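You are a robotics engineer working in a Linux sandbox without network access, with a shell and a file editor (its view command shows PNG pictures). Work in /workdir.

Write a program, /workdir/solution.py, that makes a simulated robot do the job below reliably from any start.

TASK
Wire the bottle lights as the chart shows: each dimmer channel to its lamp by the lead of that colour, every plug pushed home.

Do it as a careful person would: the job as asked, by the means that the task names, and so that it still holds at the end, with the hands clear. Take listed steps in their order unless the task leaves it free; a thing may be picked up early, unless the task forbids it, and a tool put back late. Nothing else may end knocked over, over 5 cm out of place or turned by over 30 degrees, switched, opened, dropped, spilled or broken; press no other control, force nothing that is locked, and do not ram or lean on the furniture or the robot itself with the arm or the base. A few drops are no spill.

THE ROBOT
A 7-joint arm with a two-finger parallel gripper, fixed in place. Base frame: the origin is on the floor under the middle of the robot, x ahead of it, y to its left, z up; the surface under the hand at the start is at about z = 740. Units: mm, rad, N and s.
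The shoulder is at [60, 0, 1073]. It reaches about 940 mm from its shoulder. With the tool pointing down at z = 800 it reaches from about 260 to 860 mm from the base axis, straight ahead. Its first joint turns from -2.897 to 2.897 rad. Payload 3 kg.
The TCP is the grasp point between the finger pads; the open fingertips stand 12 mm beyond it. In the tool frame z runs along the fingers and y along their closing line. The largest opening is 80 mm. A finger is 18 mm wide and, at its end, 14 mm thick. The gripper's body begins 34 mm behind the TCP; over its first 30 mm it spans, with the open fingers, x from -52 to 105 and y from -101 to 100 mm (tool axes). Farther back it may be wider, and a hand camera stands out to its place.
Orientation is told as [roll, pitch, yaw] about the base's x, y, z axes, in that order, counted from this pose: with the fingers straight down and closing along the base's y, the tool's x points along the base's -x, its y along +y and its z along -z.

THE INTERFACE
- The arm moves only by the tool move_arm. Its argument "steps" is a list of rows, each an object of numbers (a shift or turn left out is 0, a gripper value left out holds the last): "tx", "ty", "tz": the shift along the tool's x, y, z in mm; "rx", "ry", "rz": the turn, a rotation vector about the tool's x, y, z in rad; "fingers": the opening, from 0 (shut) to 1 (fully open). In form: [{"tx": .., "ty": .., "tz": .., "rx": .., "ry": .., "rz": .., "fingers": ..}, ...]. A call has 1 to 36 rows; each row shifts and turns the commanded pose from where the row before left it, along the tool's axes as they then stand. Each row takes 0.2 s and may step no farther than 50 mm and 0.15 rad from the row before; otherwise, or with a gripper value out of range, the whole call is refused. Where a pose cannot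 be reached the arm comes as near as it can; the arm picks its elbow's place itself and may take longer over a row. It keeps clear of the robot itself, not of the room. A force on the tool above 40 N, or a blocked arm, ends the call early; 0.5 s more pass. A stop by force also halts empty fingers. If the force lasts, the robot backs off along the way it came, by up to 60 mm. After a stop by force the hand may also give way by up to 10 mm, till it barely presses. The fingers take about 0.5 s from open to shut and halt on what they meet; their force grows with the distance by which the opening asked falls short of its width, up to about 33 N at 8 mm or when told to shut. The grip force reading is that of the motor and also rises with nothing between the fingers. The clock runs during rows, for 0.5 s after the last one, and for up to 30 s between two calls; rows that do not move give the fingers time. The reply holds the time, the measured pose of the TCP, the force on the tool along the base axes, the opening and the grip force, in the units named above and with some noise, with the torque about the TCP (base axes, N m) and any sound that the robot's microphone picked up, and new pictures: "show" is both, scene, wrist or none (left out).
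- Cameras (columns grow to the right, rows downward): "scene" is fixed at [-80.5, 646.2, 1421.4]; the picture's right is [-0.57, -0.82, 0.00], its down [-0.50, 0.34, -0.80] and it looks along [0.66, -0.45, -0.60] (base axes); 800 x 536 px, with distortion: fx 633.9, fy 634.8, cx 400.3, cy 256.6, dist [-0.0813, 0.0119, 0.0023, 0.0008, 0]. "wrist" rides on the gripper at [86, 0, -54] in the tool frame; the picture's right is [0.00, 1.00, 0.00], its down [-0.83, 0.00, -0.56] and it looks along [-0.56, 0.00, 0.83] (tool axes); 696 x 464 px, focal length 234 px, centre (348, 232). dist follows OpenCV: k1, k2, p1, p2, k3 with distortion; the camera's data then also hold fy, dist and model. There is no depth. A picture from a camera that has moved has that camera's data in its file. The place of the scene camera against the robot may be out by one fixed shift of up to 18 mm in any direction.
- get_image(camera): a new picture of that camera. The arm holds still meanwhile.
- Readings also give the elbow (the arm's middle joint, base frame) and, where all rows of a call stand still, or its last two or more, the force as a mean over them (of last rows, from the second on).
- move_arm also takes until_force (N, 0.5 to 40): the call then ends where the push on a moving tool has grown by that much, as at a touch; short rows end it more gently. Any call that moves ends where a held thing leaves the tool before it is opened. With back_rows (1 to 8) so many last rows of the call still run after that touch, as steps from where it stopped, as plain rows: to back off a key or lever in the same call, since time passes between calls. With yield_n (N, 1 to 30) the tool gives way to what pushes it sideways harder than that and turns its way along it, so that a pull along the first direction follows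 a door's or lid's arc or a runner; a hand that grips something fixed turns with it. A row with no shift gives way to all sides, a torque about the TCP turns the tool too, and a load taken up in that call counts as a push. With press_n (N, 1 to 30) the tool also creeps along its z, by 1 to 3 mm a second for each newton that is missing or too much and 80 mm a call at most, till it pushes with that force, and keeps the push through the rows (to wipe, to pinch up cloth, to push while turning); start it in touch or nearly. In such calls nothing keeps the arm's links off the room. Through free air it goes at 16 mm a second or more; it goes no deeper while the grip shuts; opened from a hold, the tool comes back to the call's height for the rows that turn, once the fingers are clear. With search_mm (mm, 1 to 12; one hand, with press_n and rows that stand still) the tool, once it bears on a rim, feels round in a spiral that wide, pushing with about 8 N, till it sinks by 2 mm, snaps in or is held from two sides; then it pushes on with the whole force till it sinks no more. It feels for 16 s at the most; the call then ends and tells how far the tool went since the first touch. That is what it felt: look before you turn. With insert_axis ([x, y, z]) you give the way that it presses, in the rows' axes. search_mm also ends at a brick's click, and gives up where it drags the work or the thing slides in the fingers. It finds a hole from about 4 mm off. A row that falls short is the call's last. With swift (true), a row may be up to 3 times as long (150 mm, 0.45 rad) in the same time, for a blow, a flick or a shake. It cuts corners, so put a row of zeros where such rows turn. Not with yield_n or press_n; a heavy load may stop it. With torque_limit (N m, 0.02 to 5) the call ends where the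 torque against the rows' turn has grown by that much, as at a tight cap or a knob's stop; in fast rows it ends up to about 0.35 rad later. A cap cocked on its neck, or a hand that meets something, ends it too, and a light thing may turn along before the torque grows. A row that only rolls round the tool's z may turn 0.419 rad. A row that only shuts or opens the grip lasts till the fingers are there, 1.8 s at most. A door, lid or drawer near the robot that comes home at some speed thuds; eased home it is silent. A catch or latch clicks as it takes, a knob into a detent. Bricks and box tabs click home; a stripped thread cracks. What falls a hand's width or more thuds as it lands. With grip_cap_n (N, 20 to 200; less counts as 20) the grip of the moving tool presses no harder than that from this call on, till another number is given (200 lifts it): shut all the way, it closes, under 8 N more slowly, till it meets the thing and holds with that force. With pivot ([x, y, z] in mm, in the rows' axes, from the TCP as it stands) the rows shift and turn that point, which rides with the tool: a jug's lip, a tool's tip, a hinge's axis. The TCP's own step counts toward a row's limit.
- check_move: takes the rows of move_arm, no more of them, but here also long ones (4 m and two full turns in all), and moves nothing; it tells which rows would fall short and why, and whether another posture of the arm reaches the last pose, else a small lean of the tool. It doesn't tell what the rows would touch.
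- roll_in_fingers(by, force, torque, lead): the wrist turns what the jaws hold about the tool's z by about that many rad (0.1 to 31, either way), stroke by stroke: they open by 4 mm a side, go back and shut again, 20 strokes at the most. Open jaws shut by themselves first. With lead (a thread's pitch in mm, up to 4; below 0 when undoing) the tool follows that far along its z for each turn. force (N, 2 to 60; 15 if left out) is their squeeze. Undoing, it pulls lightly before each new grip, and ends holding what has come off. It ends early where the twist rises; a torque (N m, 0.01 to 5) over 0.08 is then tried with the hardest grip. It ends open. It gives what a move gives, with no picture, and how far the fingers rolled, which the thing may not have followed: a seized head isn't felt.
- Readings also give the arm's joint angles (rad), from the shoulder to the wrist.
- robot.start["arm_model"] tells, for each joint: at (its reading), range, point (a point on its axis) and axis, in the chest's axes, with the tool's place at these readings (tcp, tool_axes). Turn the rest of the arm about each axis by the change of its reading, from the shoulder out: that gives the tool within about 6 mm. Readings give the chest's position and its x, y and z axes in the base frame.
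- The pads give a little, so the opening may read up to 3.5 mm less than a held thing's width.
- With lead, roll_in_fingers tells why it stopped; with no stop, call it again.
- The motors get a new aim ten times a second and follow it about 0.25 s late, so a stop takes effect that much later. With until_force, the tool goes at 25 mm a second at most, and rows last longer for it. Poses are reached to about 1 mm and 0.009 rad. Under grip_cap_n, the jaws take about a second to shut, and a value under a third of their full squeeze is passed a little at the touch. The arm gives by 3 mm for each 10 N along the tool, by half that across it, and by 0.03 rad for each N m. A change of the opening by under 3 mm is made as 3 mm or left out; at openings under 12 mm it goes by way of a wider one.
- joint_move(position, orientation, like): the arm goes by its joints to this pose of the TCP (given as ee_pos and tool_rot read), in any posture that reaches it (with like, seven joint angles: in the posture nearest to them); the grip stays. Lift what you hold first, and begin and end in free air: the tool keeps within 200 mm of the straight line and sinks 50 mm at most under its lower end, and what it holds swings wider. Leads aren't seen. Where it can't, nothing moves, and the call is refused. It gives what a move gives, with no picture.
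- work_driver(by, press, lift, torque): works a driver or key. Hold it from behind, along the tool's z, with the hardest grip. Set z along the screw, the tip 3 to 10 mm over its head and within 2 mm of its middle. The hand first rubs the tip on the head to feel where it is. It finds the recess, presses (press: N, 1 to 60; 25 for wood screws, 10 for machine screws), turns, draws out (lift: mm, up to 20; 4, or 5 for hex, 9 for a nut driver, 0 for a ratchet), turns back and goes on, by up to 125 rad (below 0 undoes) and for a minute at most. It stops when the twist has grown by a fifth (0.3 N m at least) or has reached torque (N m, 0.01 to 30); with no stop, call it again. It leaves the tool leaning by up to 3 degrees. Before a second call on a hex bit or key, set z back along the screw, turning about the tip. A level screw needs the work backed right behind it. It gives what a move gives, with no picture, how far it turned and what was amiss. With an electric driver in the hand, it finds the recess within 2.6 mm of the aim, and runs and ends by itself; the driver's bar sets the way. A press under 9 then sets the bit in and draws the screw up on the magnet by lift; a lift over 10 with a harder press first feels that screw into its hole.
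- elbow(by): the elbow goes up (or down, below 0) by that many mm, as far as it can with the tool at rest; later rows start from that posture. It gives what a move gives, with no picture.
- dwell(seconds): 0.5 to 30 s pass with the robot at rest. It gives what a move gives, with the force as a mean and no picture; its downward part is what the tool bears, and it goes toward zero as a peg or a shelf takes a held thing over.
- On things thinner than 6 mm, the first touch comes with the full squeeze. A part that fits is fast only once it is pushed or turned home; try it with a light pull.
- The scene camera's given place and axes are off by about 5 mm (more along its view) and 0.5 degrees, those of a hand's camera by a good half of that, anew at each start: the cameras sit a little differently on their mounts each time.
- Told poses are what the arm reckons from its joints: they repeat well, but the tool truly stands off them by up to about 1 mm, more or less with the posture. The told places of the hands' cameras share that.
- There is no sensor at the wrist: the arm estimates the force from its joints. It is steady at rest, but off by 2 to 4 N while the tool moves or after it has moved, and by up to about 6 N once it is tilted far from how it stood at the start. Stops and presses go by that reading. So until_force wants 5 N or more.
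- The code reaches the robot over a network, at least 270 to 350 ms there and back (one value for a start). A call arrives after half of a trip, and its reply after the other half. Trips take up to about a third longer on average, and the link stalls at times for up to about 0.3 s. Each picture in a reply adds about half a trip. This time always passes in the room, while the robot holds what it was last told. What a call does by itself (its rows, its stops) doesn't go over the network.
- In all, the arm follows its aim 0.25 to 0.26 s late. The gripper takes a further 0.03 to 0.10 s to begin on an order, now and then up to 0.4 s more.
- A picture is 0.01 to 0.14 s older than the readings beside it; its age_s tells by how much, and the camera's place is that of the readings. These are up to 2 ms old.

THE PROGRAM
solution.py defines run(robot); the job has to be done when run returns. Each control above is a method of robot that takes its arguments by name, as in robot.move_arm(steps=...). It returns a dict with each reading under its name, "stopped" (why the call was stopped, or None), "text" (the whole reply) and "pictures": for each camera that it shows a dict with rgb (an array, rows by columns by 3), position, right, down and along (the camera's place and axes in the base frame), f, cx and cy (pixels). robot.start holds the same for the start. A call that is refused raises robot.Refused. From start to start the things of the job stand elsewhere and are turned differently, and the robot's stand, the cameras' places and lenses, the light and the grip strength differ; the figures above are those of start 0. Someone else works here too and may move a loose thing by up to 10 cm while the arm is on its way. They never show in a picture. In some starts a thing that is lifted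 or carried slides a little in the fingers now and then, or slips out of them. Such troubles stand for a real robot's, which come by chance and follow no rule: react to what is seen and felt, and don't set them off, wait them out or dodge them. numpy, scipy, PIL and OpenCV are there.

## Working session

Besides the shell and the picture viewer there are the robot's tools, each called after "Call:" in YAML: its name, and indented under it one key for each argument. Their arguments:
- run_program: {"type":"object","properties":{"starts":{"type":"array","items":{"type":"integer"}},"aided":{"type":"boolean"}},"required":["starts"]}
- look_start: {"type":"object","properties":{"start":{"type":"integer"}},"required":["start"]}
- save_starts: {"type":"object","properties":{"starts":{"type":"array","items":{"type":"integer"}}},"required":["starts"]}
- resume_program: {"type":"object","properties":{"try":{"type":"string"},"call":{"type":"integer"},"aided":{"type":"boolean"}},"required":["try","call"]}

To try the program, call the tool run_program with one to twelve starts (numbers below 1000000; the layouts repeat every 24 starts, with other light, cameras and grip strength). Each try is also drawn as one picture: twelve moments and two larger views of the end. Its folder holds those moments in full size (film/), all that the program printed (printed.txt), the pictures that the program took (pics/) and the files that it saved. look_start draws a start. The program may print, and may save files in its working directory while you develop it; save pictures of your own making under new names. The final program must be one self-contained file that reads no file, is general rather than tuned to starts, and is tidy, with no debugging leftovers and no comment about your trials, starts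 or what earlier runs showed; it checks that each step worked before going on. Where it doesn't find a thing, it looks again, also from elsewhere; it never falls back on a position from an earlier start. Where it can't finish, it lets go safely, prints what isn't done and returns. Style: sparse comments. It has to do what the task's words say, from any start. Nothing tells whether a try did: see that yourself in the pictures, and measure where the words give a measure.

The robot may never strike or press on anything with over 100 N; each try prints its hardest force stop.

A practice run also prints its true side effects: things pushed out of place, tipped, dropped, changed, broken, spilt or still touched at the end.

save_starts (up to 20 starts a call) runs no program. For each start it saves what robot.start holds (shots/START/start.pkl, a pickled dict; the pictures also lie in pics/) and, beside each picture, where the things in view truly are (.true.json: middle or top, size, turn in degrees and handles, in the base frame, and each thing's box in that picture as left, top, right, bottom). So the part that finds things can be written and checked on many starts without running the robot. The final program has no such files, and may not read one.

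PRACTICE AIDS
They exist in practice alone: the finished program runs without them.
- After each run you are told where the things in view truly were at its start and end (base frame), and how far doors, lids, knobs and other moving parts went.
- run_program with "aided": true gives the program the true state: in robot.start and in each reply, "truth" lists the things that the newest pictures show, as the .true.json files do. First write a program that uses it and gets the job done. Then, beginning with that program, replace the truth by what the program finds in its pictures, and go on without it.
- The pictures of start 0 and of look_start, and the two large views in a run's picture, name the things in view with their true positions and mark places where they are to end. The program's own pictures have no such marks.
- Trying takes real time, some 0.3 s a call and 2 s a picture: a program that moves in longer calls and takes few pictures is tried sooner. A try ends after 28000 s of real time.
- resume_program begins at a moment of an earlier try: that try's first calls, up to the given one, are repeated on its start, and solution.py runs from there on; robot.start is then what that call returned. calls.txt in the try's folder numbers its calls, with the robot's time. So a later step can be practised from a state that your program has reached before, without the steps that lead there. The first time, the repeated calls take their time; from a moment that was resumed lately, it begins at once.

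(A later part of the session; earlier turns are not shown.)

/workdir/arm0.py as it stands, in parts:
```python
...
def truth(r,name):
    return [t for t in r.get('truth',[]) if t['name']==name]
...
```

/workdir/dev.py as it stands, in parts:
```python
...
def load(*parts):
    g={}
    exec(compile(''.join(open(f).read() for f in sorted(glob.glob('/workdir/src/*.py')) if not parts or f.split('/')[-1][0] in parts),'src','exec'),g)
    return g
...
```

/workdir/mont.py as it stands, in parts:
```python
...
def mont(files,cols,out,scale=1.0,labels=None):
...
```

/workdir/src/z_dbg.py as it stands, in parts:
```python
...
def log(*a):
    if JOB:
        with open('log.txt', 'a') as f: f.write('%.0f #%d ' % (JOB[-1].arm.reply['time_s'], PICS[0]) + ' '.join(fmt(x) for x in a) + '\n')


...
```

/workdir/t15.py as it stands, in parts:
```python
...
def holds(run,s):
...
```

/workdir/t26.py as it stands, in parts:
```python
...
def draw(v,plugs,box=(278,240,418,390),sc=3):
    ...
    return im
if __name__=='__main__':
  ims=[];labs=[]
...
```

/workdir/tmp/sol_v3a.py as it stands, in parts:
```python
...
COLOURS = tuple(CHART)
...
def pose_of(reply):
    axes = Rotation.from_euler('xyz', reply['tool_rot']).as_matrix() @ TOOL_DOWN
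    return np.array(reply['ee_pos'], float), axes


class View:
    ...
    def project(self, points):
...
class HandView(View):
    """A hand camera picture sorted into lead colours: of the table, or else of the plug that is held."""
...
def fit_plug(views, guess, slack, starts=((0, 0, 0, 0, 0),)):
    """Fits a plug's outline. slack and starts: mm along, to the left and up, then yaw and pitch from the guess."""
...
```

View /workdir/tmp/m.png

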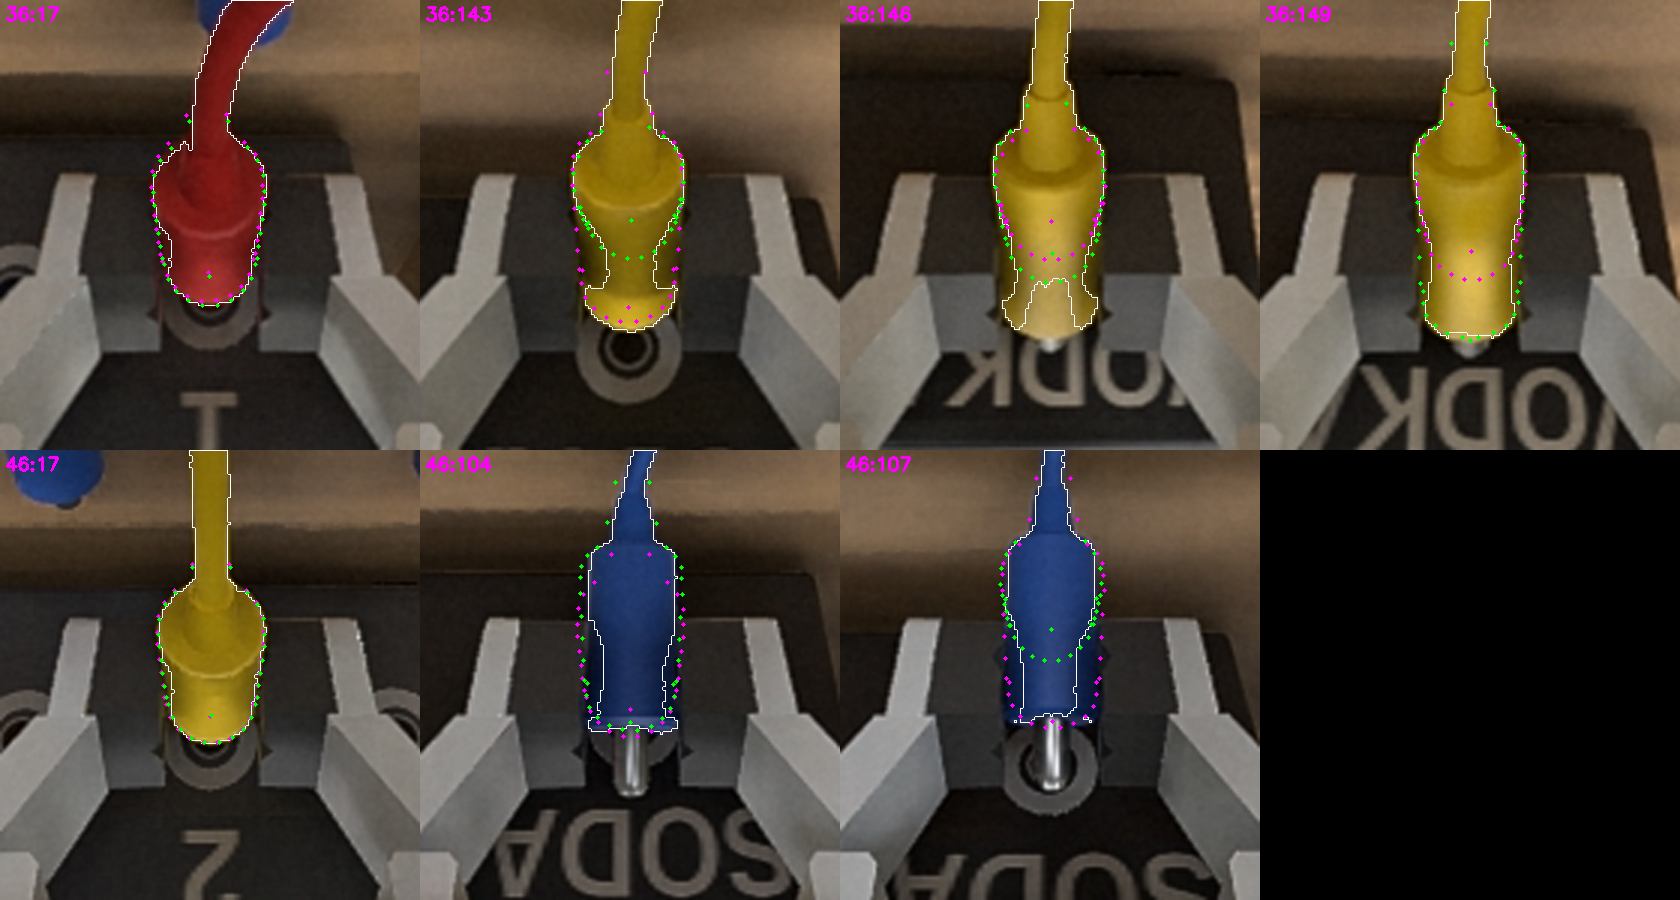

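```bash
cd /workdir && cat dev.py | head -30; cat > t27.py <<'EOF'
from t26 import *
from multiprocessing import Pool
def hull(v,g):
    n=COLOURS.index(g.colour)
    u0,v0=np.rint(v.project(g.middle-8*g.axis)).astype(int)
    mask=(v.labels==n); mask[:,:u0-24]=False; mask[:,u0+25:]=False; mask[:v0-50]=False
    parts=ndimage.label(mask)[0]
    seen=parts[v0-8:v0+9,u0-8:u0+9]; 
    if not seen.any(): return
    mask=parts==np.bincount(seen[seen>0]).argmax()
    w=mask.sum(1); mask[:np.argmax(w>0.85*w.max())]=False
    lab=v.labels.astype(np.int16)
    cv2.fillConvexPoly(lab,cv2.convexHull(np.argwhere(mask)[:,::-1].astype(np.int32)),n)
    v.labels=lab
S1=[(along, 0, up, 0, pitch) for along in (0, -5, 5) for up in (-4, 0, 4) for pitch in (-0.3, 0, 0.3)]
S2=[(along, 0, up, 0, pitch) for along in (0, -5, 5) for up in (-4, 0, 4) for pitch in np.arange(-1,5)*0.3]
def one(a):
    out=[];run,s=a
    L=open('runs/%03d_start%d/log.txt'%a).read().splitlines()
    for k,rep,m,gains,boxes,g,l in holds(run,s):
        i=L.index(l.rstrip('\n'));res=next((x.split()[2] for x in L[i:] if x.split()[2] in('snap','nosnap','SETBACK')),'?')
        prev=next((x.split()[2] for x in L[:i][::-1] if x.split()[2] in('snap','nosnap','SETBACK')),'snap')
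        v=HandView(rep,m,gains,boxes[1],g);place,axes=pose_of(rep)
        p=fit_plug([v], g, (1.5, 0.7, 3, 0.03, 0.3), S1)
        v=HandView(rep,m,gains,boxes[1],g);hull(v,g)
        q=fit_plug([v], g, (1.5, 0.7, 3, 0.03, 0.3), S2)
        f=lambda p:[p.match,np.degrees(np.arcsin(p.axis[2])-np.arcsin(g.axis[2])),(p.middle-g.middle)@g.axis,(p.middle+22.5*p.axis-g.middle-22.5*g.axis)[2]]
        out.append((run,s,k,g.colour,res,prev,f(p),f(q),draw(v,[g,p,q])))
    return out
if __name__=='__main__':
    R=sum(Pool(4).map(one,[(11,s) for s in range(24,36)]+[(12,s) for s in range(36,48)]),[])
    pickle.dump(R,open('tmp/holds.pkl','wb'))
    for c in COLOURS:
        ok=[r for r in R if r[3]==c and r[4]=='snap' and r[5]!='nosnap']
        a=np.array([r[6]+r[7] for r in ok]);print(c,len(ok),'med',np.round(np.median(a,0),2).tolist(),'sd',np.round(a.std(0),2).tolist())
    for r in R:
        if r[5]!='nosnap' and (abs(r[7][1])>5 or abs(r[7][3])>1.5 or r[7][0]<0.85 or abs(r[6][1])>5): print(r[:5],np.round(r[6],2).tolist(),np.round(r[7],2).tolist())
EOF
nproc; time python t27.py
```

```text
import glob,json,pickle
def load(*parts):
    g={}
    exec(compile(''.join(open(f).read() for f in sorted(glob.glob('/workdir/src/*.py')) if not parts or f.split('/')[-1][0] in parts),'src','exec'),g)
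    return g
def loadpic(f):
    import cv2
    d=json.load(open(f.replace('.png','.json')))
    d['rgb']=cv2.imread(f)[...,::-1].copy();return d
2
red 43 med [0.94, 0.69, 0.49, 0.7, 0.99, -0.16, 0.06, 0.77] sd [0.03, 1.69, 0.24, 0.78, 0.01, 1.67, 0.26, 0.77]
yellow 46 med [0.94, -0.87, 0.39, -0.0, 0.99, -1.3, -0.04, 0.2] sd [0.16, 4.44, 0.18, 0.99, 0.18, 3.71, 0.16, 1.45]
blue 50 med [0.96, 1.44, 0.41, 1.25, 0.99, 1.0, -0.13, 1.41] sd [0.21, 4.41, 0.67, 4.44, 0.21, 6.22, 0.56, 0.85]
white 44 med [0.96, 0.64, 0.28, -0.0, 0.99, 0.24, -0.16, 0.12] sd [0.02, 1.0, 0.2, 0.7, 0.02, 0.99, 0.23, 0.68]
green 40 med [0.98, 2.27, 0.21, 1.71, 0.99, 1.97, -0.25, 2.05] sd [0.01, 1.51, 0.23, 0.79, 0.0, 1.54, 0.25, 0.77]
orange 47 med [0.96, -0.11, 0.4, 0.5, 0.99, -0.31, -0.06, 0.73] sd [0.01, 1.02, 0.17, 0.56, 0.0, 1.01, 0.19, 0.57]
(11, 24, 104, 'blue', 'snap') [0.97, 3.55, 0.29, 1.63] [0.99, 3.17, -0.3, 1.95]
(11, 25, 87, 'blue', 'snap') [0.98, 3.19, 0.34, 2.15] [0.99, 3.53, -0.17, 2.4]
(11, 25, 127, 'green', 'snap') [0.97, 4.82, 0.25, 2.29] [0.99, 4.09, -0.23, 2.33]
(11, 26, 27, 'red', 'snap') [0.96, 4.58, 0.44, 2.48] [0.98, 3.71, 0.09, 2.5]
(11, 26, 113, 'green', 'snap') [0.98, 3.36, 0.12, 1.4] [0.99, 3.3, -0.4, 1.79]
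(11, 26, 128, 'green', 'snap') [0.99, 1.53, 0.05, 1.51] [0.99, 1.55, -0.27, 1.74]
(11, 27, 37, 'blue', 'snap') [0.97, 2.31, 0.37, 2.14] [0.99, 2.23, -0.08, 2.36]
(11, 27, 101, 'green', 'snap') [0.99, 1.68, -0.21, 2.02] [0.98, 1.68, -0.46, 2.19]
(11, 28, 87, 'blue', 'snap') [0.98, 0.71, 0.27, 1.48] [0.99, 0.59, -0.15, 1.76]
(11, 28, 122, 'green', 'snap') [0.98, 2.26, 0.14, 1.6] [0.99, 1.78, -0.42, 1.82]
(11, 28, 132, 'green', 'snap') [0.98, 1.26, 0.27, 1.35] [0.99, 1.62, -0.13, 1.63]
(11, 29, 27, 'red', 'snap') [0.96, 2.16, 0.2, 1.91] [0.98, 1.13, -0.11, 1.92]
(11, 29, 144, 'green', 'snap') [0.98, 3.24, 0.2, 2.18] [0.98, 2.9, -0.48, 2.48]
(11, 29, 164, 'green', 'snap') [0.96, 3.02, 0.29, 2.06] [0.99, 2.71, -0.11, 2.21]
(11, 30, 98, 'blue', 'snap') [0.95, 1.03, 0.39, 1.85] [0.98, 0.38, 0.05, 1.87]
(11, 31, 67, 'orange', 'snap') [0.97, 1.19, 0.39, 1.45] [0.99, 0.42, -0.24, 1.63]
(11, 31, 92, 'blue', 'snap') [0.98, 1.43, 0.45, 1.74] [0.99, 0.99, -0.02, 1.92]
(11, 31, 127, 'green', 'snap') [0.98, 2.71, -0.09, 1.65] [0.98, 3.16, -0.52, 2.11]
(11, 32, 156, 'green', 'snap') [0.98, 3.39, -0.19, 2.5] [0.99, 3.68, -0.41, 2.7]
(11, 32, 166, 'green', 'nosnap') [0.99, 3.37, -0.16, 2.99] [0.92, 1.69, -0.48, 2.86]
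(11, 33, 131, 'blue', 'snap') [0.98, 3.61, 0.19, 1.9] [0.98, 3.3, -0.42, 2.17]
(11, 34, 133, 'green', 'snap') [0.98, 1.76, 0.24, 1.67] [0.98, 0.23, -0.51, 1.62]
(11, 35, 37, 'white', 'snap') [0.97, -2.05, 0.25, -1.82] [0.99, -2.3, -0.17, -1.67]
(11, 35, 116, 'red', 'snap') [0.97, 2.51, 0.42, 1.57] [0.99, 1.82, -0.06, 1.71]
(11, 35, 136, 'orange', 'snap') [0.96, 1.56, 0.66, 1.58] [0.99, 0.73, 0.08, 1.65]
(11, 35, 166, 'green', 'snap') [0.97, 4.07, 0.17, 2.42] [0.98, 3.8, -0.35, 2.69]
(12, 36, 54, 'orange', 'snap') [0.95, 3.51, 0.38, 1.58] [0.99, 2.9, 0.06, 1.63]
(12, 36, 64, 'blue', 'snap') [0.95, 4.49, 0.22, 2.14] [0.99, 4.12, -0.28, 2.37]
(12, 36, 74, 'blue', 'snap') [0.95, 2.41, 0.45, 2.13] [0.99, 1.91, -0.06, 2.34]
(12, 36, 104, 'green', 'snap') [0.96, 2.81, 0.23, 1.67] [0.99, 2.68, -0.14, 1.99]
(12, 36, 114, 'green', 'snap') [0.97, 3.87, 0.32, 1.98] [0.99, 3.07, -0.23, 2.14]
(12, 36, 143, 'yellow', 'nosnap') [0.9, -26.96, -0.98, -14.19] [0.99, 1.94, 0.05, 1.86]
(12, 36, 160, 'yellow', 'nosnap') [0.91, -24.95, -0.94, -13.48] [0.99, 1.8, -0.04, 1.5]
(12, 37, 64, 'orange', 'snap') [0.98, 0.2, 0.51, 1.48] [0.99, 0.12, 0.11, 1.69]
(12, 37, 84, 'blue', 'snap') [0.96, 1.93, 0.49, 1.28] [0.99, 1.96, 0.14, 1.62]
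(12, 37, 94, 'blue', 'snap') [0.96, 1.45, 0.59, 1.72] [0.99, 0.94, 0.07, 1.99]
(12, 37, 124, 'green', 'snap') [0.99, 2.56, 0.28, 1.94] [0.99, 2.38, -0.17, 2.27]
(12, 37, 134, 'green', 'snap') [0.97, 1.72, 0.42, 1.98] [0.99, 1.18, -0.1, 2.12]
(12, 38, 116, 'green', 'snap') [0.98, 1.94, 0.34, 1.38] [0.99, 1.74, -0.18, 1.67]
(12, 39, 17, 'blue', 'snap') [0.95, 4.6, 0.43, 1.59] [0.98, 4.79, -0.05, 2.06]
(12, 39, 34, 'blue', 'snap') [0.95, 1.6, 0.48, 1.22] [0.99, 1.45, -0.09, 1.59]
(12, 39, 113, 'green', 'snap') [0.97, 1.47, 0.42, 1.75] [0.98, 0.41, -0.03, 1.78]
(12, 39, 128, 'green', 'snap') [0.95, 2.09, 1.06, 3.15] [0.98, 1.22, 0.75, 3.23]
(12, 40, 24, 'red', 'snap') [0.96, -4.75, 0.1, -2.47] [0.98, -5.18, -0.44, -2.27]
(12, 40, 64, 'blue', 'snap') [0.98, 1.91, 0.41, 1.42] [0.99, 1.48, -0.26, 1.66]
(12, 40, 74, 'blue', 'snap') [0.97, 1.81, 0.54, 2.01] [0.99, 1.22, 0.04, 2.18]
(12, 40, 94, 'green', 'snap') [0.98, 2.27, 0.21, 2.3] [0.98, 1.78, -0.33, 2.51]
(12, 41, 44, 'orange', 'nosnap') [0.02, 11.23, -2.61, -2.99] [0.02, 11.23, -2.61, -2.99]
(12, 41, 58, 'blue', 'snap') [0.21, -27.66, -4.19, -30.05] [0.42, 43.35, -3.8, -0.48]
(12, 41, 68, 'blue', 'snap') [0.0, -7.19, -0.33, -0.66] [0.0, -7.19, -0.33, -0.66]
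(12, 41, 78, 'white', 'snap') [0.87, 0.63, -0.61, -2.67] [0.84, 0.7, -1.2, -2.18]
(12, 41, 90, 'white', 'nosnap') [0.47, -37.58, 0.51, -10.08] [0.47, -37.58, 0.51, -10.08]
(12, 41, 110, 'yellow', 'snap') [0.33, -28.65, 0.7, -4.81] [0.21, 20.76, 0.15, 8.78]
(12, 41, 120, 'yellow', 'snap') [0.0, -11.7, -0.18, -3.27] [0.0, -11.7, -0.18, -3.27]
(12, 41, 142, 'red', 'nosnap') [0.0, -7.13, -0.33, -1.34] [0.0, -7.13, -0.33, -1.34]
(12, 41, 204, 'orange', 'nosnap') [0.0, -1.42, -0.11, -0.41] [0.0, -1.42, -0.11, -0.41]
(12, 41, 230, 'red', 'nosnap') [0.0, -4.48, -0.2, -0.68] [0.0, -4.48, -0.2, -0.68]
(12, 41, 244, 'red', 'nosnap') [0.0, -5.43, -0.03, -1.86] [0.0, -5.43, -0.03, -1.86]
(12, 41, 263, 'white', 'nosnap') [0.16, -22.05, 1.39, 7.3] [0.15, 38.41, 0.26, 20.95]
(12, 41, 303, 'white', 'nosnap') [0.0, 13.84, -0.11, 7.5] [0.0, 13.84, -0.11, 7.5]
(12, 41, 318, 'white', 'nosnap') [0.9, -10.63, 1.04, 5.54] [0.86, -9.65, 0.44, 6.25]
(12, 41, 352, 'orange', 'nosnap') [0.95, 1.29, 0.25, 1.25] [0.99, 1.54, -0.15, 1.57]
(12, 41, 368, 'orange', 'nosnap') [0.0, -8.94, -0.18, -2.14] [0.0, -8.94, -0.18, -2.14]
(12, 41, 383, 'orange', 'nosnap') [0.0, 0.05, -0.18, 1.1] [0.0, 0.05, -0.18, 1.1]
(12, 42, 17, 'blue', 'snap') [0.98, 0.65, 0.12, 1.31] [0.99, 1.01, -0.31, 1.66]
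(12, 42, 34, 'blue', 'snap') [0.0, -1.53, -0.36, 0.19] [0.0, -1.53, -0.36, 0.19]
(12, 42, 67, 'yellow', 'nosnap') [0.0, -8.5, -0.22, -1.84] [0.0, -8.5, -0.22, -1.84]
(12, 42, 105, 'red', 'nosnap') [0.0, 10.76, -0.75, 3.22] [0.0, 10.71, -0.75, 3.16]
(12, 42, 177, 'white', 'nosnap') [0.01, -20.1, -1.62, -14.69] [0.01, -20.1, -1.62, -14.69]
(12, 42, 191, 'white', 'nosnap') [0.86, -11.65, 0.48, -0.58] [0.86, -11.75, 0.47, -0.05]
(12, 42, 206, 'white', 'nosnap') [0.96, 5.52, 0.19, 1.58] [0.96, 10.43, -0.27, 4.87]
(12, 43, 17, 'orange', 'snap') [0.96, -0.76, 0.59, 1.36] [0.99, -0.48, 0.23, 1.68]
(12, 43, 24, 'orange', 'snap') [0.97, 0.55, 0.49, 1.59] [0.99, 0.18, 0.04, 1.81]
(12, 43, 34, 'orange', 'snap') [0.96, 1.23, 0.68, 1.86] [1.0, 1.18, 0.25, 2.23]
(12, 43, 44, 'blue', 'snap') [0.95, 1.04, 0.73, 2.13] [0.99, 0.62, 0.26, 2.39]
(12, 43, 54, 'blue', 'snap') [0.96, 3.2, 0.56, 3.01] [0.99, 2.39, -0.07, 3.1]
(12, 43, 64, 'green', 'snap') [0.98, 3.37, 0.54, 3.7] [0.99, 3.08, -0.0, 3.96]
(12, 43, 74, 'green', 'snap') [0.98, 2.18, 0.2, 2.73] [0.99, 1.92, -0.21, 2.88]
(12, 43, 104, 'red', 'snap') [0.94, 1.06, 0.77, 1.77] [0.99, 0.21, 0.37, 1.85]
(12, 43, 114, 'red', 'snap') [0.9, 1.01, 0.76, 2.17] [0.98, 0.75, 0.48, 2.27]
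(12, 44, 54, 'blue', 'snap') [0.96, 1.59, 0.62, 1.83] [0.99, 1.17, 0.17, 1.96]
(12, 44, 64, 'green', 'snap') [0.95, 6.31, 0.44, 3.56] [0.99, 5.78, -0.24, 3.75]
(12, 44, 74, 'green', 'snap') [0.97, 1.7, 0.71, 2.52] [0.99, 1.59, 0.46, 2.75]
(12, 44, 117, 'red', 'snap') [0.89, 3.66, 0.76, 1.82] [0.99, 2.91, 0.23, 1.89]
(12, 45, 54, 'blue', 'snap') [0.97, 1.41, 0.27, 1.5] [0.98, 1.06, -0.34, 1.76]
(12, 45, 84, 'green', 'snap') [0.97, 5.9, 0.12, 2.8] [0.99, 5.78, -0.27, 3.09]
(12, 45, 94, 'green', 'snap') [0.97, 1.24, 0.08, 1.56] [0.98, 1.0, -0.52, 1.83]
(12, 45, 159, 'red', 'snap') [0.97, 1.67, 0.11, 1.58] [0.98, 1.43, -0.38, 1.75]
(12, 46, 104, 'blue', 'nosnap') [0.66, 15.51, 0.44, 2.34] [0.89, 18.18, 0.24, 4.17]
(12, 46, 132, 'blue', 'nosnap') [0.84, -20.78, -0.41, -12.32] [0.98, 0.47, 0.15, 0.89]
(12, 46, 152, 'blue', 'snap') [0.95, 2.94, 0.35, 1.41] [0.99, 2.27, -0.21, 1.62]
(12, 46, 162, 'green', 'snap') [0.98, 1.24, 0.35, 1.15] [0.99, 1.61, 0.11, 1.57]
(12, 46, 172, 'green', 'snap') [0.96, 5.0, 0.21, 2.11] [0.99, 4.62, -0.2, 2.39]
(12, 47, 84, 'blue', 'snap') [0.95, 2.56, 0.49, 1.98] [0.99, 2.13, -0.02, 2.24]
(12, 47, 94, 'blue', 'snap') [0.96, 1.74, 0.65, 1.35] [1.0, 1.24, 0.11, 1.52]
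(12, 47, 124, 'green', 'snap') [0.97, 3.14, 0.34, 2.31] [0.99, 3.19, -0.08, 2.64]
(12, 47, 134, 'green', 'snap') [0.96, 3.8, 0.29, 2.47] [0.99, 3.67, -0.13, 2.64]
real	0m23.549s
user	0m41.657s
sys	0m2.375s
```

```bash
cd /workdir && cat > t28.py <<'EOF'
import re,glob,numpy as np
np.set_printoptions(precision=2,suppress=True)
R=[]
for d in sorted(glob.glob('runs/01[12]_start*')):
    if d[-2:] in('41','42'): continue
    L=open(d+'/log.txt').read().splitlines();h=None;bad=False
    for l in L:
        t=l.split()
        r=re.match(r'\d+ #(\d+) hold (\w+) (\S+) \[(.*?)\] shift \[(.*?)\] pitch (\S+) (\S+)',l)
        if r: h=r
        if t[2]=='aim': lean=float(t[5])
        if t[2]=='nosnap': bad=True
        if t[2]=='snap':
            if not bad:
                sh=np.array(h[5].split(),float);dp=np.radians(float(h[6])-float(h[7]))
                up=sh@[-np.sin(lean),0,-np.cos(lean)]+22.5*dp
                m=re.search(r'end (\S+):(\S+) off (\S+) (\S+) F (\S+) (\S+)',l)
                tr=[tuple(map(float,x.split(':'))) for x in t[4:t.index('end')]]
                c=next((a for a,b in tr if b>=5),np.nan)
                R.append((h[2],up,sh[1],*map(float,m.groups()),c,max(b for a,b in tr)))
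            bad=False
for c in sorted({r[0] for r in R}):
    a=np.array([r[1:] for r in R if r[0]==c]);print(c,len(a),np.nanmean(a,0),np.nanstd(a,0))
a=np.array([r[1:] for r in R]);a=a[~np.isnan(a).any(1)]
print('cols up,side,depth,F,offy,offz,Fy,Fz,contact,maxF')
print(np.corrcoef(a.T)[:2]);print(np.polyfit(a[:,0],a[:,7],1),np.polyfit(a[:,0],a[:,5],1),np.polyfit(a[:,1],a[:,6],1))
EOF
python t28.py; grep hold runs/012_start41/log.txt | cut -c1-120 | head -8
```

```text
blue 44 [ 1.31 -0.03  9.13 11.66 -0.12 -0.04  1.99  2.    3.4  11.11] [0.77 0.44 1.   1.99 0.26 0.51 2.04 1.66 1.14 1.5 ]
green 39 [ 1.82 -0.05  8.62 11.97 -0.17  0.18  3.13  2.18  3.06 10.85] [0.73 0.41 1.3  2.95 0.29 0.53 2.14 1.56 1.47 2.32]
orange 45 [ 0.5  -0.06  8.74 11.6  -0.14  0.1   2.57  2.36  2.99 10.78] [0.61 0.42 1.   1.97 0.27 0.41 2.08 1.42 1.27 1.53]
red 43 [ 0.55 -0.02  8.81 11.4  -0.   -0.04 -1.48  1.92  3.12 10.93] [0.82 0.42 0.99 2.57 0.3  0.43 1.55 1.58 1.04 1.81]
white 43 [-0.34 -0.07  8.74 11.6  -0.15 -0.05  0.94  1.77  2.98 10.67] [0.55 0.41 1.07 1.89 0.33 0.53 2.35 1.79 1.32 1.71]
yellow 44 [-0.05  0.    8.63 11.5   0.11  0.06  0.03  2.53  2.86 10.68] [0.62 0.42 1.07 2.11 0.32 0.47 2.08 1.64 0.94 1.79]
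cols up,side,depth,F,offy,offz,Fy,Fz,contact,maxF
[[ 1.    0.02 -0.01  0.07 -0.13  0.24  0.13  0.07  0.01  0.07]
 [ 0.02  1.    0.18  0.1  -0.06  0.03 -0.1   0.05  0.14  0.05]]
[0.12 2.06] [ 0.12 -0.04] [-0.61  1.15]
91 #17 hold orange 0.97 [-0.28 0.97 8.52] shift [-0.21 0.97 -0.69] pitch -0.74 0.09 gap 13.70
189 #24 hold orange 0.99 [-0.83 0.55 5.97] shift [0.15 0.55 -0.47] pitch 1.56 -0.11 gap 13.70
224 #27 hold orange 0.98 [-0.38 0.83 6.61] shift [0.45 0.28 0.63] pitch 6.63 0.19 gap 13.70
338 #44 hold orange 0.98 [-2.25 0.78 11.71] shift [-0.03 0.78 0.47] pitch 0.89 -0.02 gap 13.50
466 #58 hold blue 0.95 [-0.62 0.76 12.95] shift [-0.25 0.76 0.45] pitch 1.75 0.03 gap 13.10
525 #68 hold blue 0.98 [-1.32 0.72 9.40] shift [-0.09 0.72 -0.75] pitch -0.18 -0.02 gap 13.90
615 #78 hold white 0.99 [-1.77 0.44 8.49] shift [0.01 0.44 -0.51] pitch 0.69 0.03 gap 13.90
687 #90 hold white 0.96 [-2.25 0.60 10.22] shift [0.35 0.60 1.33] pitch 4.40 0.41 gap 13.70
```

```bash
cd /workdir && cat > t29.py <<'EOF'
from t27 import *
def make(rep,m,gains,row,g,mode):
    v=HandView(rep,m,gains,row,g)
    if mode:
        rgb=v.rgb.astype(np.float32)*gains
        s=rgb.max(2) if g.colour=='white' else np.ptp(rgb,axis=2)
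        s=cv2.GaussianBlur(s,(0,0),0.6)
        v.labels[s<mode[0]*ndimage.maximum_filter(s*(v.labels==COLOURS.index(g.colour)),mode[1])]=-1
    hull(v,g);return v
MODES=[None,(0.5,5),(0.6,5),(0.6,7),(0.7,7)]
def one(a):
    out=[];run,s=a
    L=open('runs/%03d_start%d/log.txt'%a).read().splitlines()
    for k,rep,m,gains,boxes,g,l in holds(run,s):
        i=L.index(l.rstrip('\n'));res=next((x.split()[2] for x in L[i:] if x.split()[2] in('snap','nosnap','SETBACK')),'?')
        prev=next((x.split()[2] for x in L[:i][::-1] if x.split()[2] in('snap','nosnap','SETBACK')),'snap')
        if res!='snap' or prev=='nosnap': continue
        f=lambda p:[p.match,np.degrees(np.arcsin(p.axis[2])-np.arcsin(g.axis[2])),(p.middle-g.middle)@g.axis,(p.middle+22.5*p.axis-g.middle-22.5*g.axis)[2]]
        out.append((run,s,k,g.colour,[f(fit_plug([make(rep,m,gains,boxes[1],g,mode)], g, (1.5, 0.7, 3, 0.03, 0.3))) for mode in MODES]))
    return out
if __name__=='__main__':
    R=sum(Pool(2).map(one,[(11,s) for s in range(24,36)]+[(12,s) for s in range(36,48) if s not in(41,42)]),[])
    for j,mode in enumerate(MODES):
      print(mode)
      for c in COLOURS:
        a=np.array([r[4][j] for r in R if r[3]==c]);print('  ',c,len(a),'med',np.round(np.median(a,0),2).tolist(),'sd',np.round(a.std(0),2).tolist())
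EOF
time python t29.py
```

```text
None
   red 43 med [0.99, -0.16, 0.06, 0.77] sd [0.01, 1.72, 0.26, 0.78]
   yellow 44 med [0.99, -1.29, -0.04, 0.22] sd [0.0, 1.0, 0.16, 0.52]
   blue 45 med [0.99, 1.09, -0.11, 1.42] sd [0.02, 1.37, 0.2, 0.75]
   white 43 med [0.99, 0.21, -0.15, 0.15] sd [0.0, 1.0, 0.16, 0.6]
   green 40 med [0.99, 2.07, -0.24, 2.05] sd [0.0, 1.54, 0.25, 0.77]
   orange 46 med [0.99, -0.38, -0.05, 0.68] sd [0.0, 1.02, 0.18, 0.58]
(0.5, 5)
   red 43 med [0.99, -0.28, 0.04, 0.66] sd [0.01, 1.7, 0.26, 0.77]
   yellow 44 med [0.99, -1.34, -0.03, 0.19] sd [0.0, 0.98, 0.17, 0.52]
   blue 45 med [0.99, 0.21, 0.0, 1.14] sd [0.02, 1.34, 0.19, 0.7]
   white 43 med [0.99, 0.12, -0.15, 0.15] sd [0.0, 1.01, 0.16, 0.59]
   green 40 med [0.99, 1.46, -0.21, 1.65] sd [0.0, 1.44, 0.26, 0.72]
   orange 46 med [0.99, -0.52, -0.05, 0.54] sd [0.0, 1.02, 0.18, 0.56]
(0.6, 5)
   red 43 med [0.99, -0.77, 0.09, 0.37] sd [0.01, 1.6, 0.25, 0.72]
   yellow 44 med [0.99, -1.74, 0.02, -0.13] sd [0.0, 1.02, 0.17, 0.53]
   blue 45 med [0.99, -0.09, 0.17, 0.83] sd [0.02, 1.2, 0.2, 0.65]
   white 43 med [0.99, -0.09, -0.16, 0.04] sd [0.0, 1.01, 0.16, 0.62]
   green 40 med [0.99, 1.15, -0.12, 1.29] sd [0.0, 1.47, 0.28, 0.73]
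   orange 46 med [0.99, -0.83, -0.0, 0.3] sd [0.0, 0.98, 0.18, 0.54]
(0.6, 7)
   red 43 med [0.99, -0.72, 0.19, 0.35] sd [0.01, 1.58, 0.24, 0.7]
   yellow 44 med [0.99, -1.87, 0.11, -0.29] sd [0.0, 0.99, 0.16, 0.52]
   blue 45 med [0.99, -0.18, 0.29, 0.73] sd [0.01, 1.28, 0.21, 0.67]
   white 43 med [0.99, -0.12, -0.15, 0.04] sd [0.0, 1.02, 0.15, 0.62]
   green 40 med [0.99, 0.96, 0.05, 1.17] sd [0.0, 1.48, 0.25, 0.71]
   orange 46 med [0.99, -0.91, 0.03, 0.17] sd [0.0, 0.99, 0.17, 0.56]
(0.7, 7)
   red 43 med [0.98, -1.28, 0.42, -0.01] sd [0.01, 1.73, 0.2, 0.73]
   yellow 44 med [0.98, -2.66, 0.4, -0.79] sd [0.01, 0.96, 0.15, 0.51]
   blue 45 med [0.97, -1.0, 0.56, 0.34] sd [0.02, 1.08, 0.2, 0.65]
   white 43 med [0.99, -0.36, 0.03, -0.12] sd [0.0, 1.02, 0.15, 0.59]
   green 40 med [0.98, 0.66, 0.4, 0.81] sd [0.01, 1.47, 0.24, 0.7]
   orange 46 med [0.98, -1.68, 0.41, -0.28] sd [0.01, 0.94, 0.19, 0.56]
real	0m49.980s
user	1m23.228s
sys	0m8.508s
```

```bash
cd /workdir && cat runs/01[12]_start*/log.txt | awk '$3=="grasp" && $9<3 && $9>-3 {n[$4]++; z[$4]+=$7; zz[$4]+=$7*$7; p[$4]+=$9; pp[$4]+=$9*$9} END {for (c in n) print c, n[c], z[c]/n[c], sqrt(zz[c]/n[c]-(z[c]/n[c])^2), p[c]/n[c], sqrt(pp[c]/n[c]-(p[c]/n[c])^2)}'; python - <<'EOF'
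import json
T=json.load(open('/workdir/runs/012_start37/truth.json'));T=T['things'] if isinstance(T,dict) else T
for t in T[:40]:
    if 'green' in t['name'] or 'socket' in t['name'] and 'GIN' in t['name']: print(t)
EOF
ls runs/012_start37
```

```text
orange 52 746.948 1.08696 0.606346 0.851081
red 39 747.462 0.999835 -0.478462 1.03779
yellow 45 747.54 0.788678 1.08178 0.916928
white 49 748.028 1.10643 -0.122041 1.11847
green 36 746.888 0.870076 -1.41472 0.724919
blue 43 747.138 0.744159 -0.942791 0.613247
cal.pkl
calls.txt
film
film.png
log.txt
pics
printed.txt
solution.pyTraceback (most recent call last):
  File "<stdin>", line 2, in <module>
FileNotFoundError: [Errno 2] No such file or directory: '/workdir/runs/012_start37/truth.json'
```

```bash
cd /workdir && cat > t30.py <<'EOF'
from t29 import *
ims=[]
for k,rep,m,gains,boxes,g,l in holds(12,46):
    if k not in(104,132): continue
    v=make(rep,m,gains,boxes[1],g,(0.6,5));place,axes=pose_of(rep)
    for p0 in (0,0.3,0.6,0.9,1.2):
        p=fit_plug([v],g,(1.5,0.7,3,0.03,0.3),[(a,0,u,0,p0) for a in (-5,0,5) for u in(-4,0,4)])
        print(k,p0,round(p.match,2),np.degrees(np.arcsin(p.axis[2])).round(),(p.middle-place)@axes)
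        if k==104: ims.append(draw(v,[p]))
mont(ims,5,'tmp/m.png')
EOF
python t30.py
```

```text
104 0 0.82 10.0 [ 1.5  0.3 10.9]
104 0.3 0.82 10.0 [ 1.5  0.3 10.9]
104 0.6 0.8 14.0 [ 1.5  0.3 11.5]
104 0.9 0.8 14.0 [ 1.5  0.3 11.6]
104 1.2 0.75 64.0 [ 0.3  0.3 14.2]
132 0 0.98 -0.0 [-0.7  0.1  7.4]
132 0.3 0.98 -0.0 [-0.7  0.1  7.4]
132 0.6 0.98 -0.0 [-0.7  0.1  7.4]
132 0.9 0.98 -0.0 [-0.8  0.1  7.4]
132 1.2 0.76 77.0 [-0.5  0.2 10.9]
```

View /workdir/tmp/m.png

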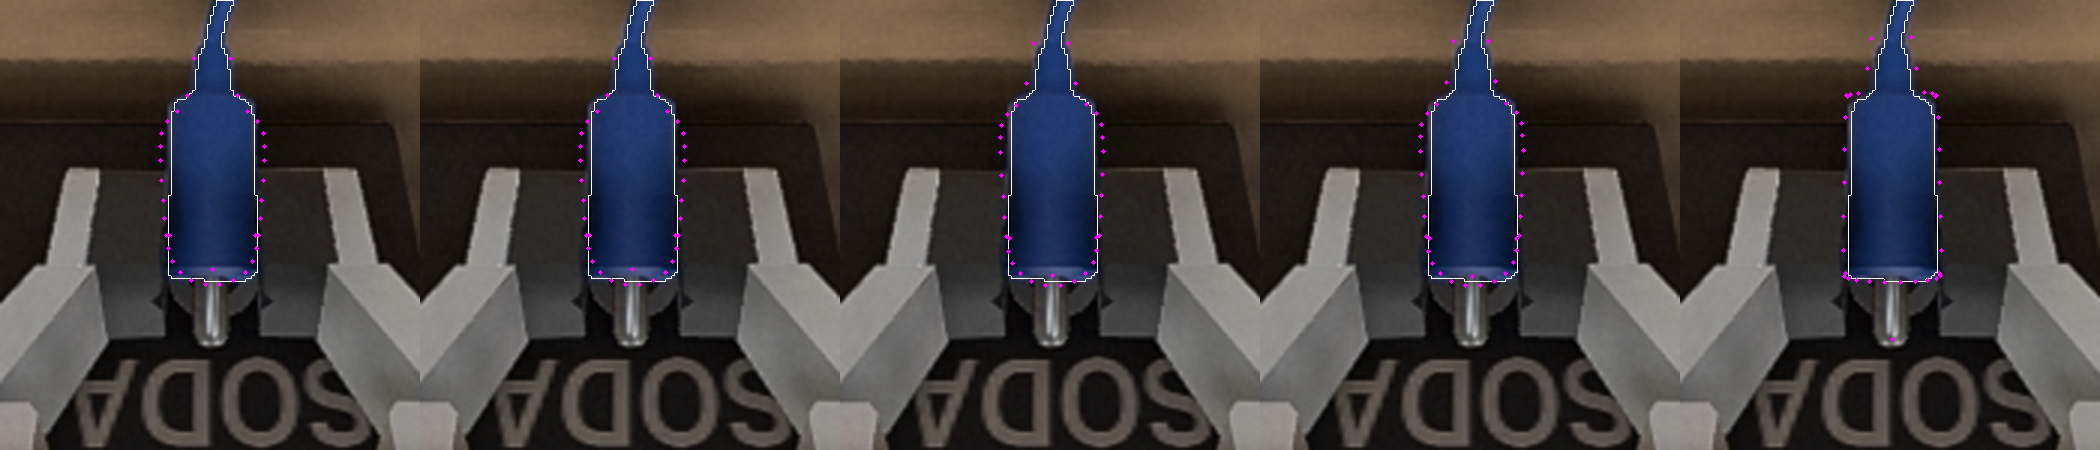

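```bash
cd /workdir && sed -n '/^def run/,$p' runs/013_start42/solution.py | tail -45; cut -c1-170 runs/013_start42/printed.txt | tail -50
```

```text
def run(robot):
    np.set_printoptions(precision=2,suppress=True,linewidth=200)
    arm=Arm(robot);mid=np.array([388,637,776.]);yaw=1.31;A,L=heading(yaw),heading(yaw+np.pi/2)
    spot=lambda n,l,z:mid+n*A+l*L+(z-776)*UP
    def st(t):
        r=arm.reply;print(t,np.array(r['joint angles']),np.round(r['elbow']),[l[:140] for l in r['text'].splitlines() if l.startswith(('stopped','out of'))])
    def chk(p,ax):
        rows=[r for r,_,_ in arm.rows([(p,ax)],400)]
        print('  check',robot.check_move(steps=rows)['text'][:400].replace('\n',' | '))
    for rep in range(3):
        for n,l in [(-130,-270),(-80,-90),(-130,90),(-80,270)]:
            arm.travel(spot(n,l,935),tool_axes(yaw,-0.15))
        st('survey end')
        arm.travel(spot(-168,337,860),tool_axes(yaw,0.32));st('over green')
        chk(spot(-168,337,761),tool_axes(yaw,0.32))
        arm.go(spot(-130,337,1162));st('top')
        l=(-80,260,0)[rep]
        ax=tool_axes(yaw-1.5,0.25)
        arm.go(spot(-212,l,1162),ax);st('lay0')
        arm.follow([(spot(-212,l-a,z),ax) for a,z in ((65,1070),(145,975),(210,865))]);st('lay1')
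        arm.go(spot(-70,l-170,850),tool_axes(yaw,0.25));st('socket')
    arm.travel(spot(-168,337,860),tool_axes(yaw,0.32));st('over green')
    chk(spot(-168,337,761),tool_axes(yaw,0.32))
    for by in (100,100,-100,-100,100,100):
        try:
            arm.reply=robot.elbow(by=by);st('elbow %d'%by)
        except robot.Refused as e: print('refused',e)
        chk(spot(-168,337,761),tool_axes(yaw,0.32))
    print(arm.reply['text'])
survey end [ 1.87  0.52 -0.43  1.73  0.26  1.11  0.02] [  29.  221. 1311.] []
over green [ 2.17  0.38 -0.47  2.37  0.22  0.14  0.23] [ -13.  173. 1340.] []
  check every row is in reach
top [ 2.27 -0.06 -0.61  1.98 -0.17  0.92  0.43] [  66.   67. 1393.] []
lay0 [ 1.8  -0.19 -0.8   2.01 -0.4   1.2   1.33] [ 119.    9. 1394.] []
lay1 [ 1.22  0.67 -0.64  1.92  0.36  0.53  0.61] [ 193.  214. 1281.] []
socket [ 0.75  0.79 -0.04  1.52  0.27  0.63 -0.79] [ 268.  192. 1236.] []
survey end [1.44 0.47 0.06 1.74 0.01 1.08 0.18] [  84.  217. 1316.] []
over green [ 1.77  0.34 -0.15  2.36 -0.33  0.15  0.65] [  36.  180. 1344.] []
  check every row is in reach
top [ 1.65 -0.05 -0.    1.99 -0.13  0.91  0.4 ] [  55.   65. 1393.] []
lay0 [ 1.62 -0.17 -0.01  2.03 -0.25  1.34  1.87] [  59.   29. 1398.] []
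lay1 [ 1.42  0.22 -0.29  2.43 -0.4   0.47  1.69] [ 105.  142. 1364.] []
socket [ 0.9   0.53  0.29  2.07 -0.32  0.33  0.11] [ 183.  193. 1306.] []
survey end [ 1.06  0.53  0.49  1.73 -0.24  1.1   0.33] [ 134.  213. 1309.] []
over green [ 1.34  0.35  0.23  2.32 -0.76  0.22  0.96] [  84.  184. 1342.] []
  check every row is in reach
top [ 1.12 -0.07  0.51  2.   -0.08  0.9   0.37] [  46.   64. 1393.] []
lay0 [ 0.79 -0.21  0.27  2.09 -0.2   1.18  1.32] [  52.   24. 1399.] []
lay1 [ 0.65  0.44  0.04  2.09 -0.45  0.49  1.25] [ 225.  128. 1325.] []
socket [ 0.32  0.79  0.56  1.72 -0.47  0.56 -0.24] [ 306.  126. 1246.] []
over green [ 1.23  0.37  0.34  2.31 -0.86  0.26  1.04] [  96.  185. 1340.] []
  check every row is in reach
elbow 100 [ 1.22  0.37  0.35  2.31 -0.85  0.25  1.03] [  97.  185. 1340.] ['out of reach, approached as far as the arm can: row 1']
  check every row is in reach
elbow 100 [ 1.22  0.37  0.35  2.31 -0.85  0.25  1.03] [  97.  185. 1340.] ['out of reach, approached as far as the arm can: row 1']
  check every row is in reach
elbow -100 [ 0.4   0.92  1.25  2.23 -1.55  0.85  1.33] [ 276.  177. 1243.] []
  check every row is in reach
elbow -100 [ 0.29  1.32  1.43  2.24 -1.78  1.21  1.3 ] [ 332.  168. 1139.] []
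  check every row is in reach
elbow 100 [ 0.4   0.93  1.25  2.23 -1.55  0.85  1.33] [ 276.  177. 1242.] []
  check every row is in reach
elbow 100 [ 1.16  0.38  0.41  2.3  -0.9   0.27  1.06] [ 105.  185. 1339.] []
  check every row is in reach
time_s: 93.3
ee_pos: [20.5, 562.9, 860.0]
tool_rot: [0.004, -0.321, 1.306]
wrist_force: [-1.6, -1.3, 1.1]
ft_torque: [0.28, -0.11, -0.2]
finger_gap: 79.9
grasp_force: 0.0
joint angles: [1.159, 0.379, 0.412, 2.299, -0.901, 0.272, 1.061]
elbow: [105.0, 185.2, 1339.3]
chest position: [-0.2, -0.1, 1072.9]
chest axes: [[1.0, 0.0, 0.0], [0.0, 1.0, 0.0], [0.0, 0.0, 1.0]]
```

```bash
cd /workdir && awk '{print}' runs/014_start41/joints.txt | awk 'NR<12 || ($6-p>0.15||p-$6>0.15||$5-q>0.15||q-$5>0.15) {print; p=$6; q=$5}' | cut -c1-120 | head -50; python - <<'EOF'
import pickle
s=pickle.load(open('/workdir/shots/17/start.pkl','rb'));print(s['arm_model']['range'],s['joint angles'],s['ee_pos'])
EOF
```

```text
4 #1 [1.13 0.00 -0.15 2.21 -0.04 1.02 -0.31] [349.40 417.80 1009.40] [1.30 -0.10 0.00]
6 #2 [1.13 0.38 -0.12 2.23 0.17 0.45 -0.45] [365.00 476.30 849.80] [1.32 0.10 0.00]
9 #3 [1.45 0.35 -0.27 2.30 0.12 0.41 0.38] [278.60 499.90 849.80] [0.72 0.10 0.00]
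12 #4 [1.42 0.34 -0.07 2.52 -0.07 -0.12 0.11] [169.00 517.40 840.40] [1.32 0.40 0.00]
15 #5 [0.37 0.52 0.47 2.06 -0.24 0.58 -0.93] [452.40 454.10 849.50] [1.92 0.10 0.00]
17 #6 [0.69 0.56 -0.03 2.10 -0.39 0.08 -0.32] [555.90 416.80 839.60] [1.32 0.30 -0.30]
20 #7 [0.70 0.54 0.27 2.22 -0.20 0.12 -0.20] [372.30 506.00 810.40] [1.32 0.30 -0.00]
23 #8 [0.42 0.57 0.23 1.60 -0.24 1.11 -0.56] [614.00 371.50 935.00] [1.31 -0.15 0.00]
26 #9 [0.59 0.43 0.33 1.84 -0.23 1.04 -0.28] [453.00 466.80 934.70] [1.31 -0.15 -0.00]
28 #10 [0.70 0.16 0.47 2.24 -0.12 0.91 -0.07] [266.20 465.50 935.00] [1.31 -0.15 0.00]
30 #11 [0.98 0.32 0.53 2.04 -0.16 0.98 0.29] [104.90 560.00 935.00] [1.31 -0.15 0.00]
34 #12 [0.70 0.42 0.35 2.17 -0.26 0.53 0.02] [338.30 499.70 849.50] [1.22 0.05 0.00]
36 #13 [0.62 0.56 0.32 1.94 -0.25 0.63 -0.13] [436.20 505.80 849.30] [1.22 0.05 0.00]
38 #14 [0.65 0.50 0.28 2.27 -0.30 0.16 -0.04] [378.40 481.80 816.10] [1.22 0.26 0.00]
53 #14 [0.43 0.25 0.51 2.39 -0.12 0.27 -0.19] [372.80 457.20 900.10] [1.21 0.28 0.00]
64 #14 [0.36 -0.27 0.53 2.16 0.27 0.96 -0.45] [367.80 437.90 1162.00] [1.21 0.27 0.00]
69 #14 [0.00 -0.39 0.73 2.19 0.06 1.11 0.95] [418.10 339.70 1161.90] [-0.26 0.25 -0.00]
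77 #14 [-0.05 0.56 0.55 2.00 -0.83 0.61 1.34] [621.50 285.00 863.10] [-0.26 0.25 0.00]
84 #14 [-0.15 0.98 0.91 1.74 -0.90 0.68 -0.17] [598.00 435.00 838.90] [1.31 0.26 0.00]
89 #16 [-0.03 1.12 0.87 1.52 -0.91 0.73 -0.22] [630.30 462.60 808.50] [1.31 0.26 0.00]
112 #19 [0.01 0.70 1.03 1.81 -0.69 1.20 0.00] [453.70 466.00 933.30] [1.31 -0.15 0.00]
114 #20 [-0.08 0.49 1.28 2.21 -0.57 1.03 0.26] [266.70 464.40 933.20] [1.31 -0.15 0.00]
116 #21 [0.44 0.62 1.15 2.00 -0.59 1.10 0.58] [105.60 559.30 932.90] [1.31 -0.15 0.00]
122 #21 [0.02 1.07 0.87 1.45 -0.81 0.81 -0.26] [637.60 483.60 851.20] [1.31 0.25 0.00]
146 #21 [-0.28 0.84 0.99 1.83 -0.79 0.73 -0.27] [609.30 393.10 899.50] [1.31 0.25 -0.01]
158 #21 [-0.53 0.57 1.38 1.63 -0.46 1.18 -0.43] [603.20 374.10 1162.10] [1.31 0.26 -0.00]
163 #21 [-1.47 0.40 2.42 2.17 -0.53 1.24 1.41] [415.90 339.10 1161.40] [-0.27 0.25 0.00]
177 #21 [-1.92 -0.80 2.51 1.74 0.94 0.70 -1.24] [597.40 436.30 839.70] [1.31 0.25 -0.00]
180 #23 [-1.90 -0.91 2.48 1.58 0.98 0.77 -1.19] [607.40 473.10 830.20] [1.31 0.25 -0.00]
193 #24 [-1.97 -1.06 2.50 1.43 1.00 0.79 -1.19] [631.80 474.70 784.20] [1.31 0.23 -0.01]
213 #24 [-1.85 -0.82 2.42 1.74 0.99 0.76 -1.26] [593.90 430.40 841.50] [1.31 0.23 -0.00]
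224 #28 [-1.98 -0.99 2.44 1.45 0.97 0.86 -1.19] [650.50 455.60 832.40] [1.31 0.23 -0.00]
231 #28 [-1.92 -0.76 2.42 1.85 1.03 0.73 -1.42] [610.00 363.10 839.90] [1.31 0.25 0.00]
242 #29 [-2.08 -1.04 2.20 1.15 0.67 1.38 -1.09] [710.50 345.20 935.10] [1.30 -0.15 -0.00]
244 #30 [-1.43 -0.67 2.00 1.97 0.58 1.07 -1.01] [516.70 356.50 934.20] [1.31 -0.15 -0.00]
249 #32 [-0.32 -0.42 1.65 2.37 0.51 0.96 -0.35] [168.90 450.60 933.20] [1.31 -0.14 -0.01]
251 #33 [-0.57 -0.39 2.20 2.10 0.43 1.00 0.07] [-4.80 538.40 932.60] [1.31 -0.15 -0.00]
260 #34 [-1.25 -0.21 2.17 2.62 0.55 0.44 -1.78] [344.30 321.70 848.30] [2.21 0.05 -0.00]
262 #35 [-1.43 -0.46 2.35 2.28 0.67 0.62 -1.80] [392.90 407.60 848.40] [2.20 0.05 -0.00]
269 #36 [-1.68 -0.60 2.52 2.29 1.02 0.69 -2.77] [383.70 346.90 759.50] [2.76 0.25 -0.01]
277 #36 [-1.52 -0.40 2.33 2.36 0.79 0.77 -2.59] [383.20 347.00 838.30] [2.76 0.25 0.00]
284 #36 [-1.49 -0.75 2.29 1.99 1.16 0.67 -1.26] [478.90 467.30 839.50] [1.31 0.25 -0.00]
303 #40 [-1.33 -0.52 2.24 2.35 1.24 0.50 -1.40] [410.90 384.90 839.00] [1.30 0.26 -0.00]
307 #40 [-1.50 -0.71 2.45 2.25 1.51 0.47 -1.61] [410.30 385.70 760.60] [1.31 0.25 -0.00]
313 #40 [-1.35 -0.51 2.26 2.35 1.22 0.48 -1.40] [410.00 385.60 838.30] [1.31 0.25 -0.00]
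315 #41 [-1.75 -0.89 2.10 1.57 0.67 1.24 -1.07] [614.20 371.10 934.70] [1.31 -0.15 0.00]
317 #42 [-1.32 -0.75 2.04 1.81 0.64 1.17 -0.83] [452.90 466.50 934.20] [1.31 -0.15 -0.00]
320 #43 [-0.71 -0.55 1.81 2.21 0.59 1.04 -0.57] [266.20 465.30 933.70] [1.31 -0.15 -0.01]
322 #44 [-0.77 -0.47 2.19 2.02 0.46 1.04 -0.14] [105.70 560.80 933.20] [1.31 -0.15 -0.01]
325 #45 [-1.02 -0.54 2.33 2.19 0.69 0.63 -0.70] [213.80 535.00 849.00] [1.52 0.05 -0.00]
[[-2.86234, 2.86234], [-1.72788, 1.72788], [-2.86234, 2.86234], [0.10472, 3.03687], [-2.86234, 2.86234], [-0.57596, 3.12414], [-3.64774, 2.07694]] [1.178, -0.257, 0.012, 2.349, 0.005, 1.047, 1.189] [230.6, 429.2, 1072.6]
```

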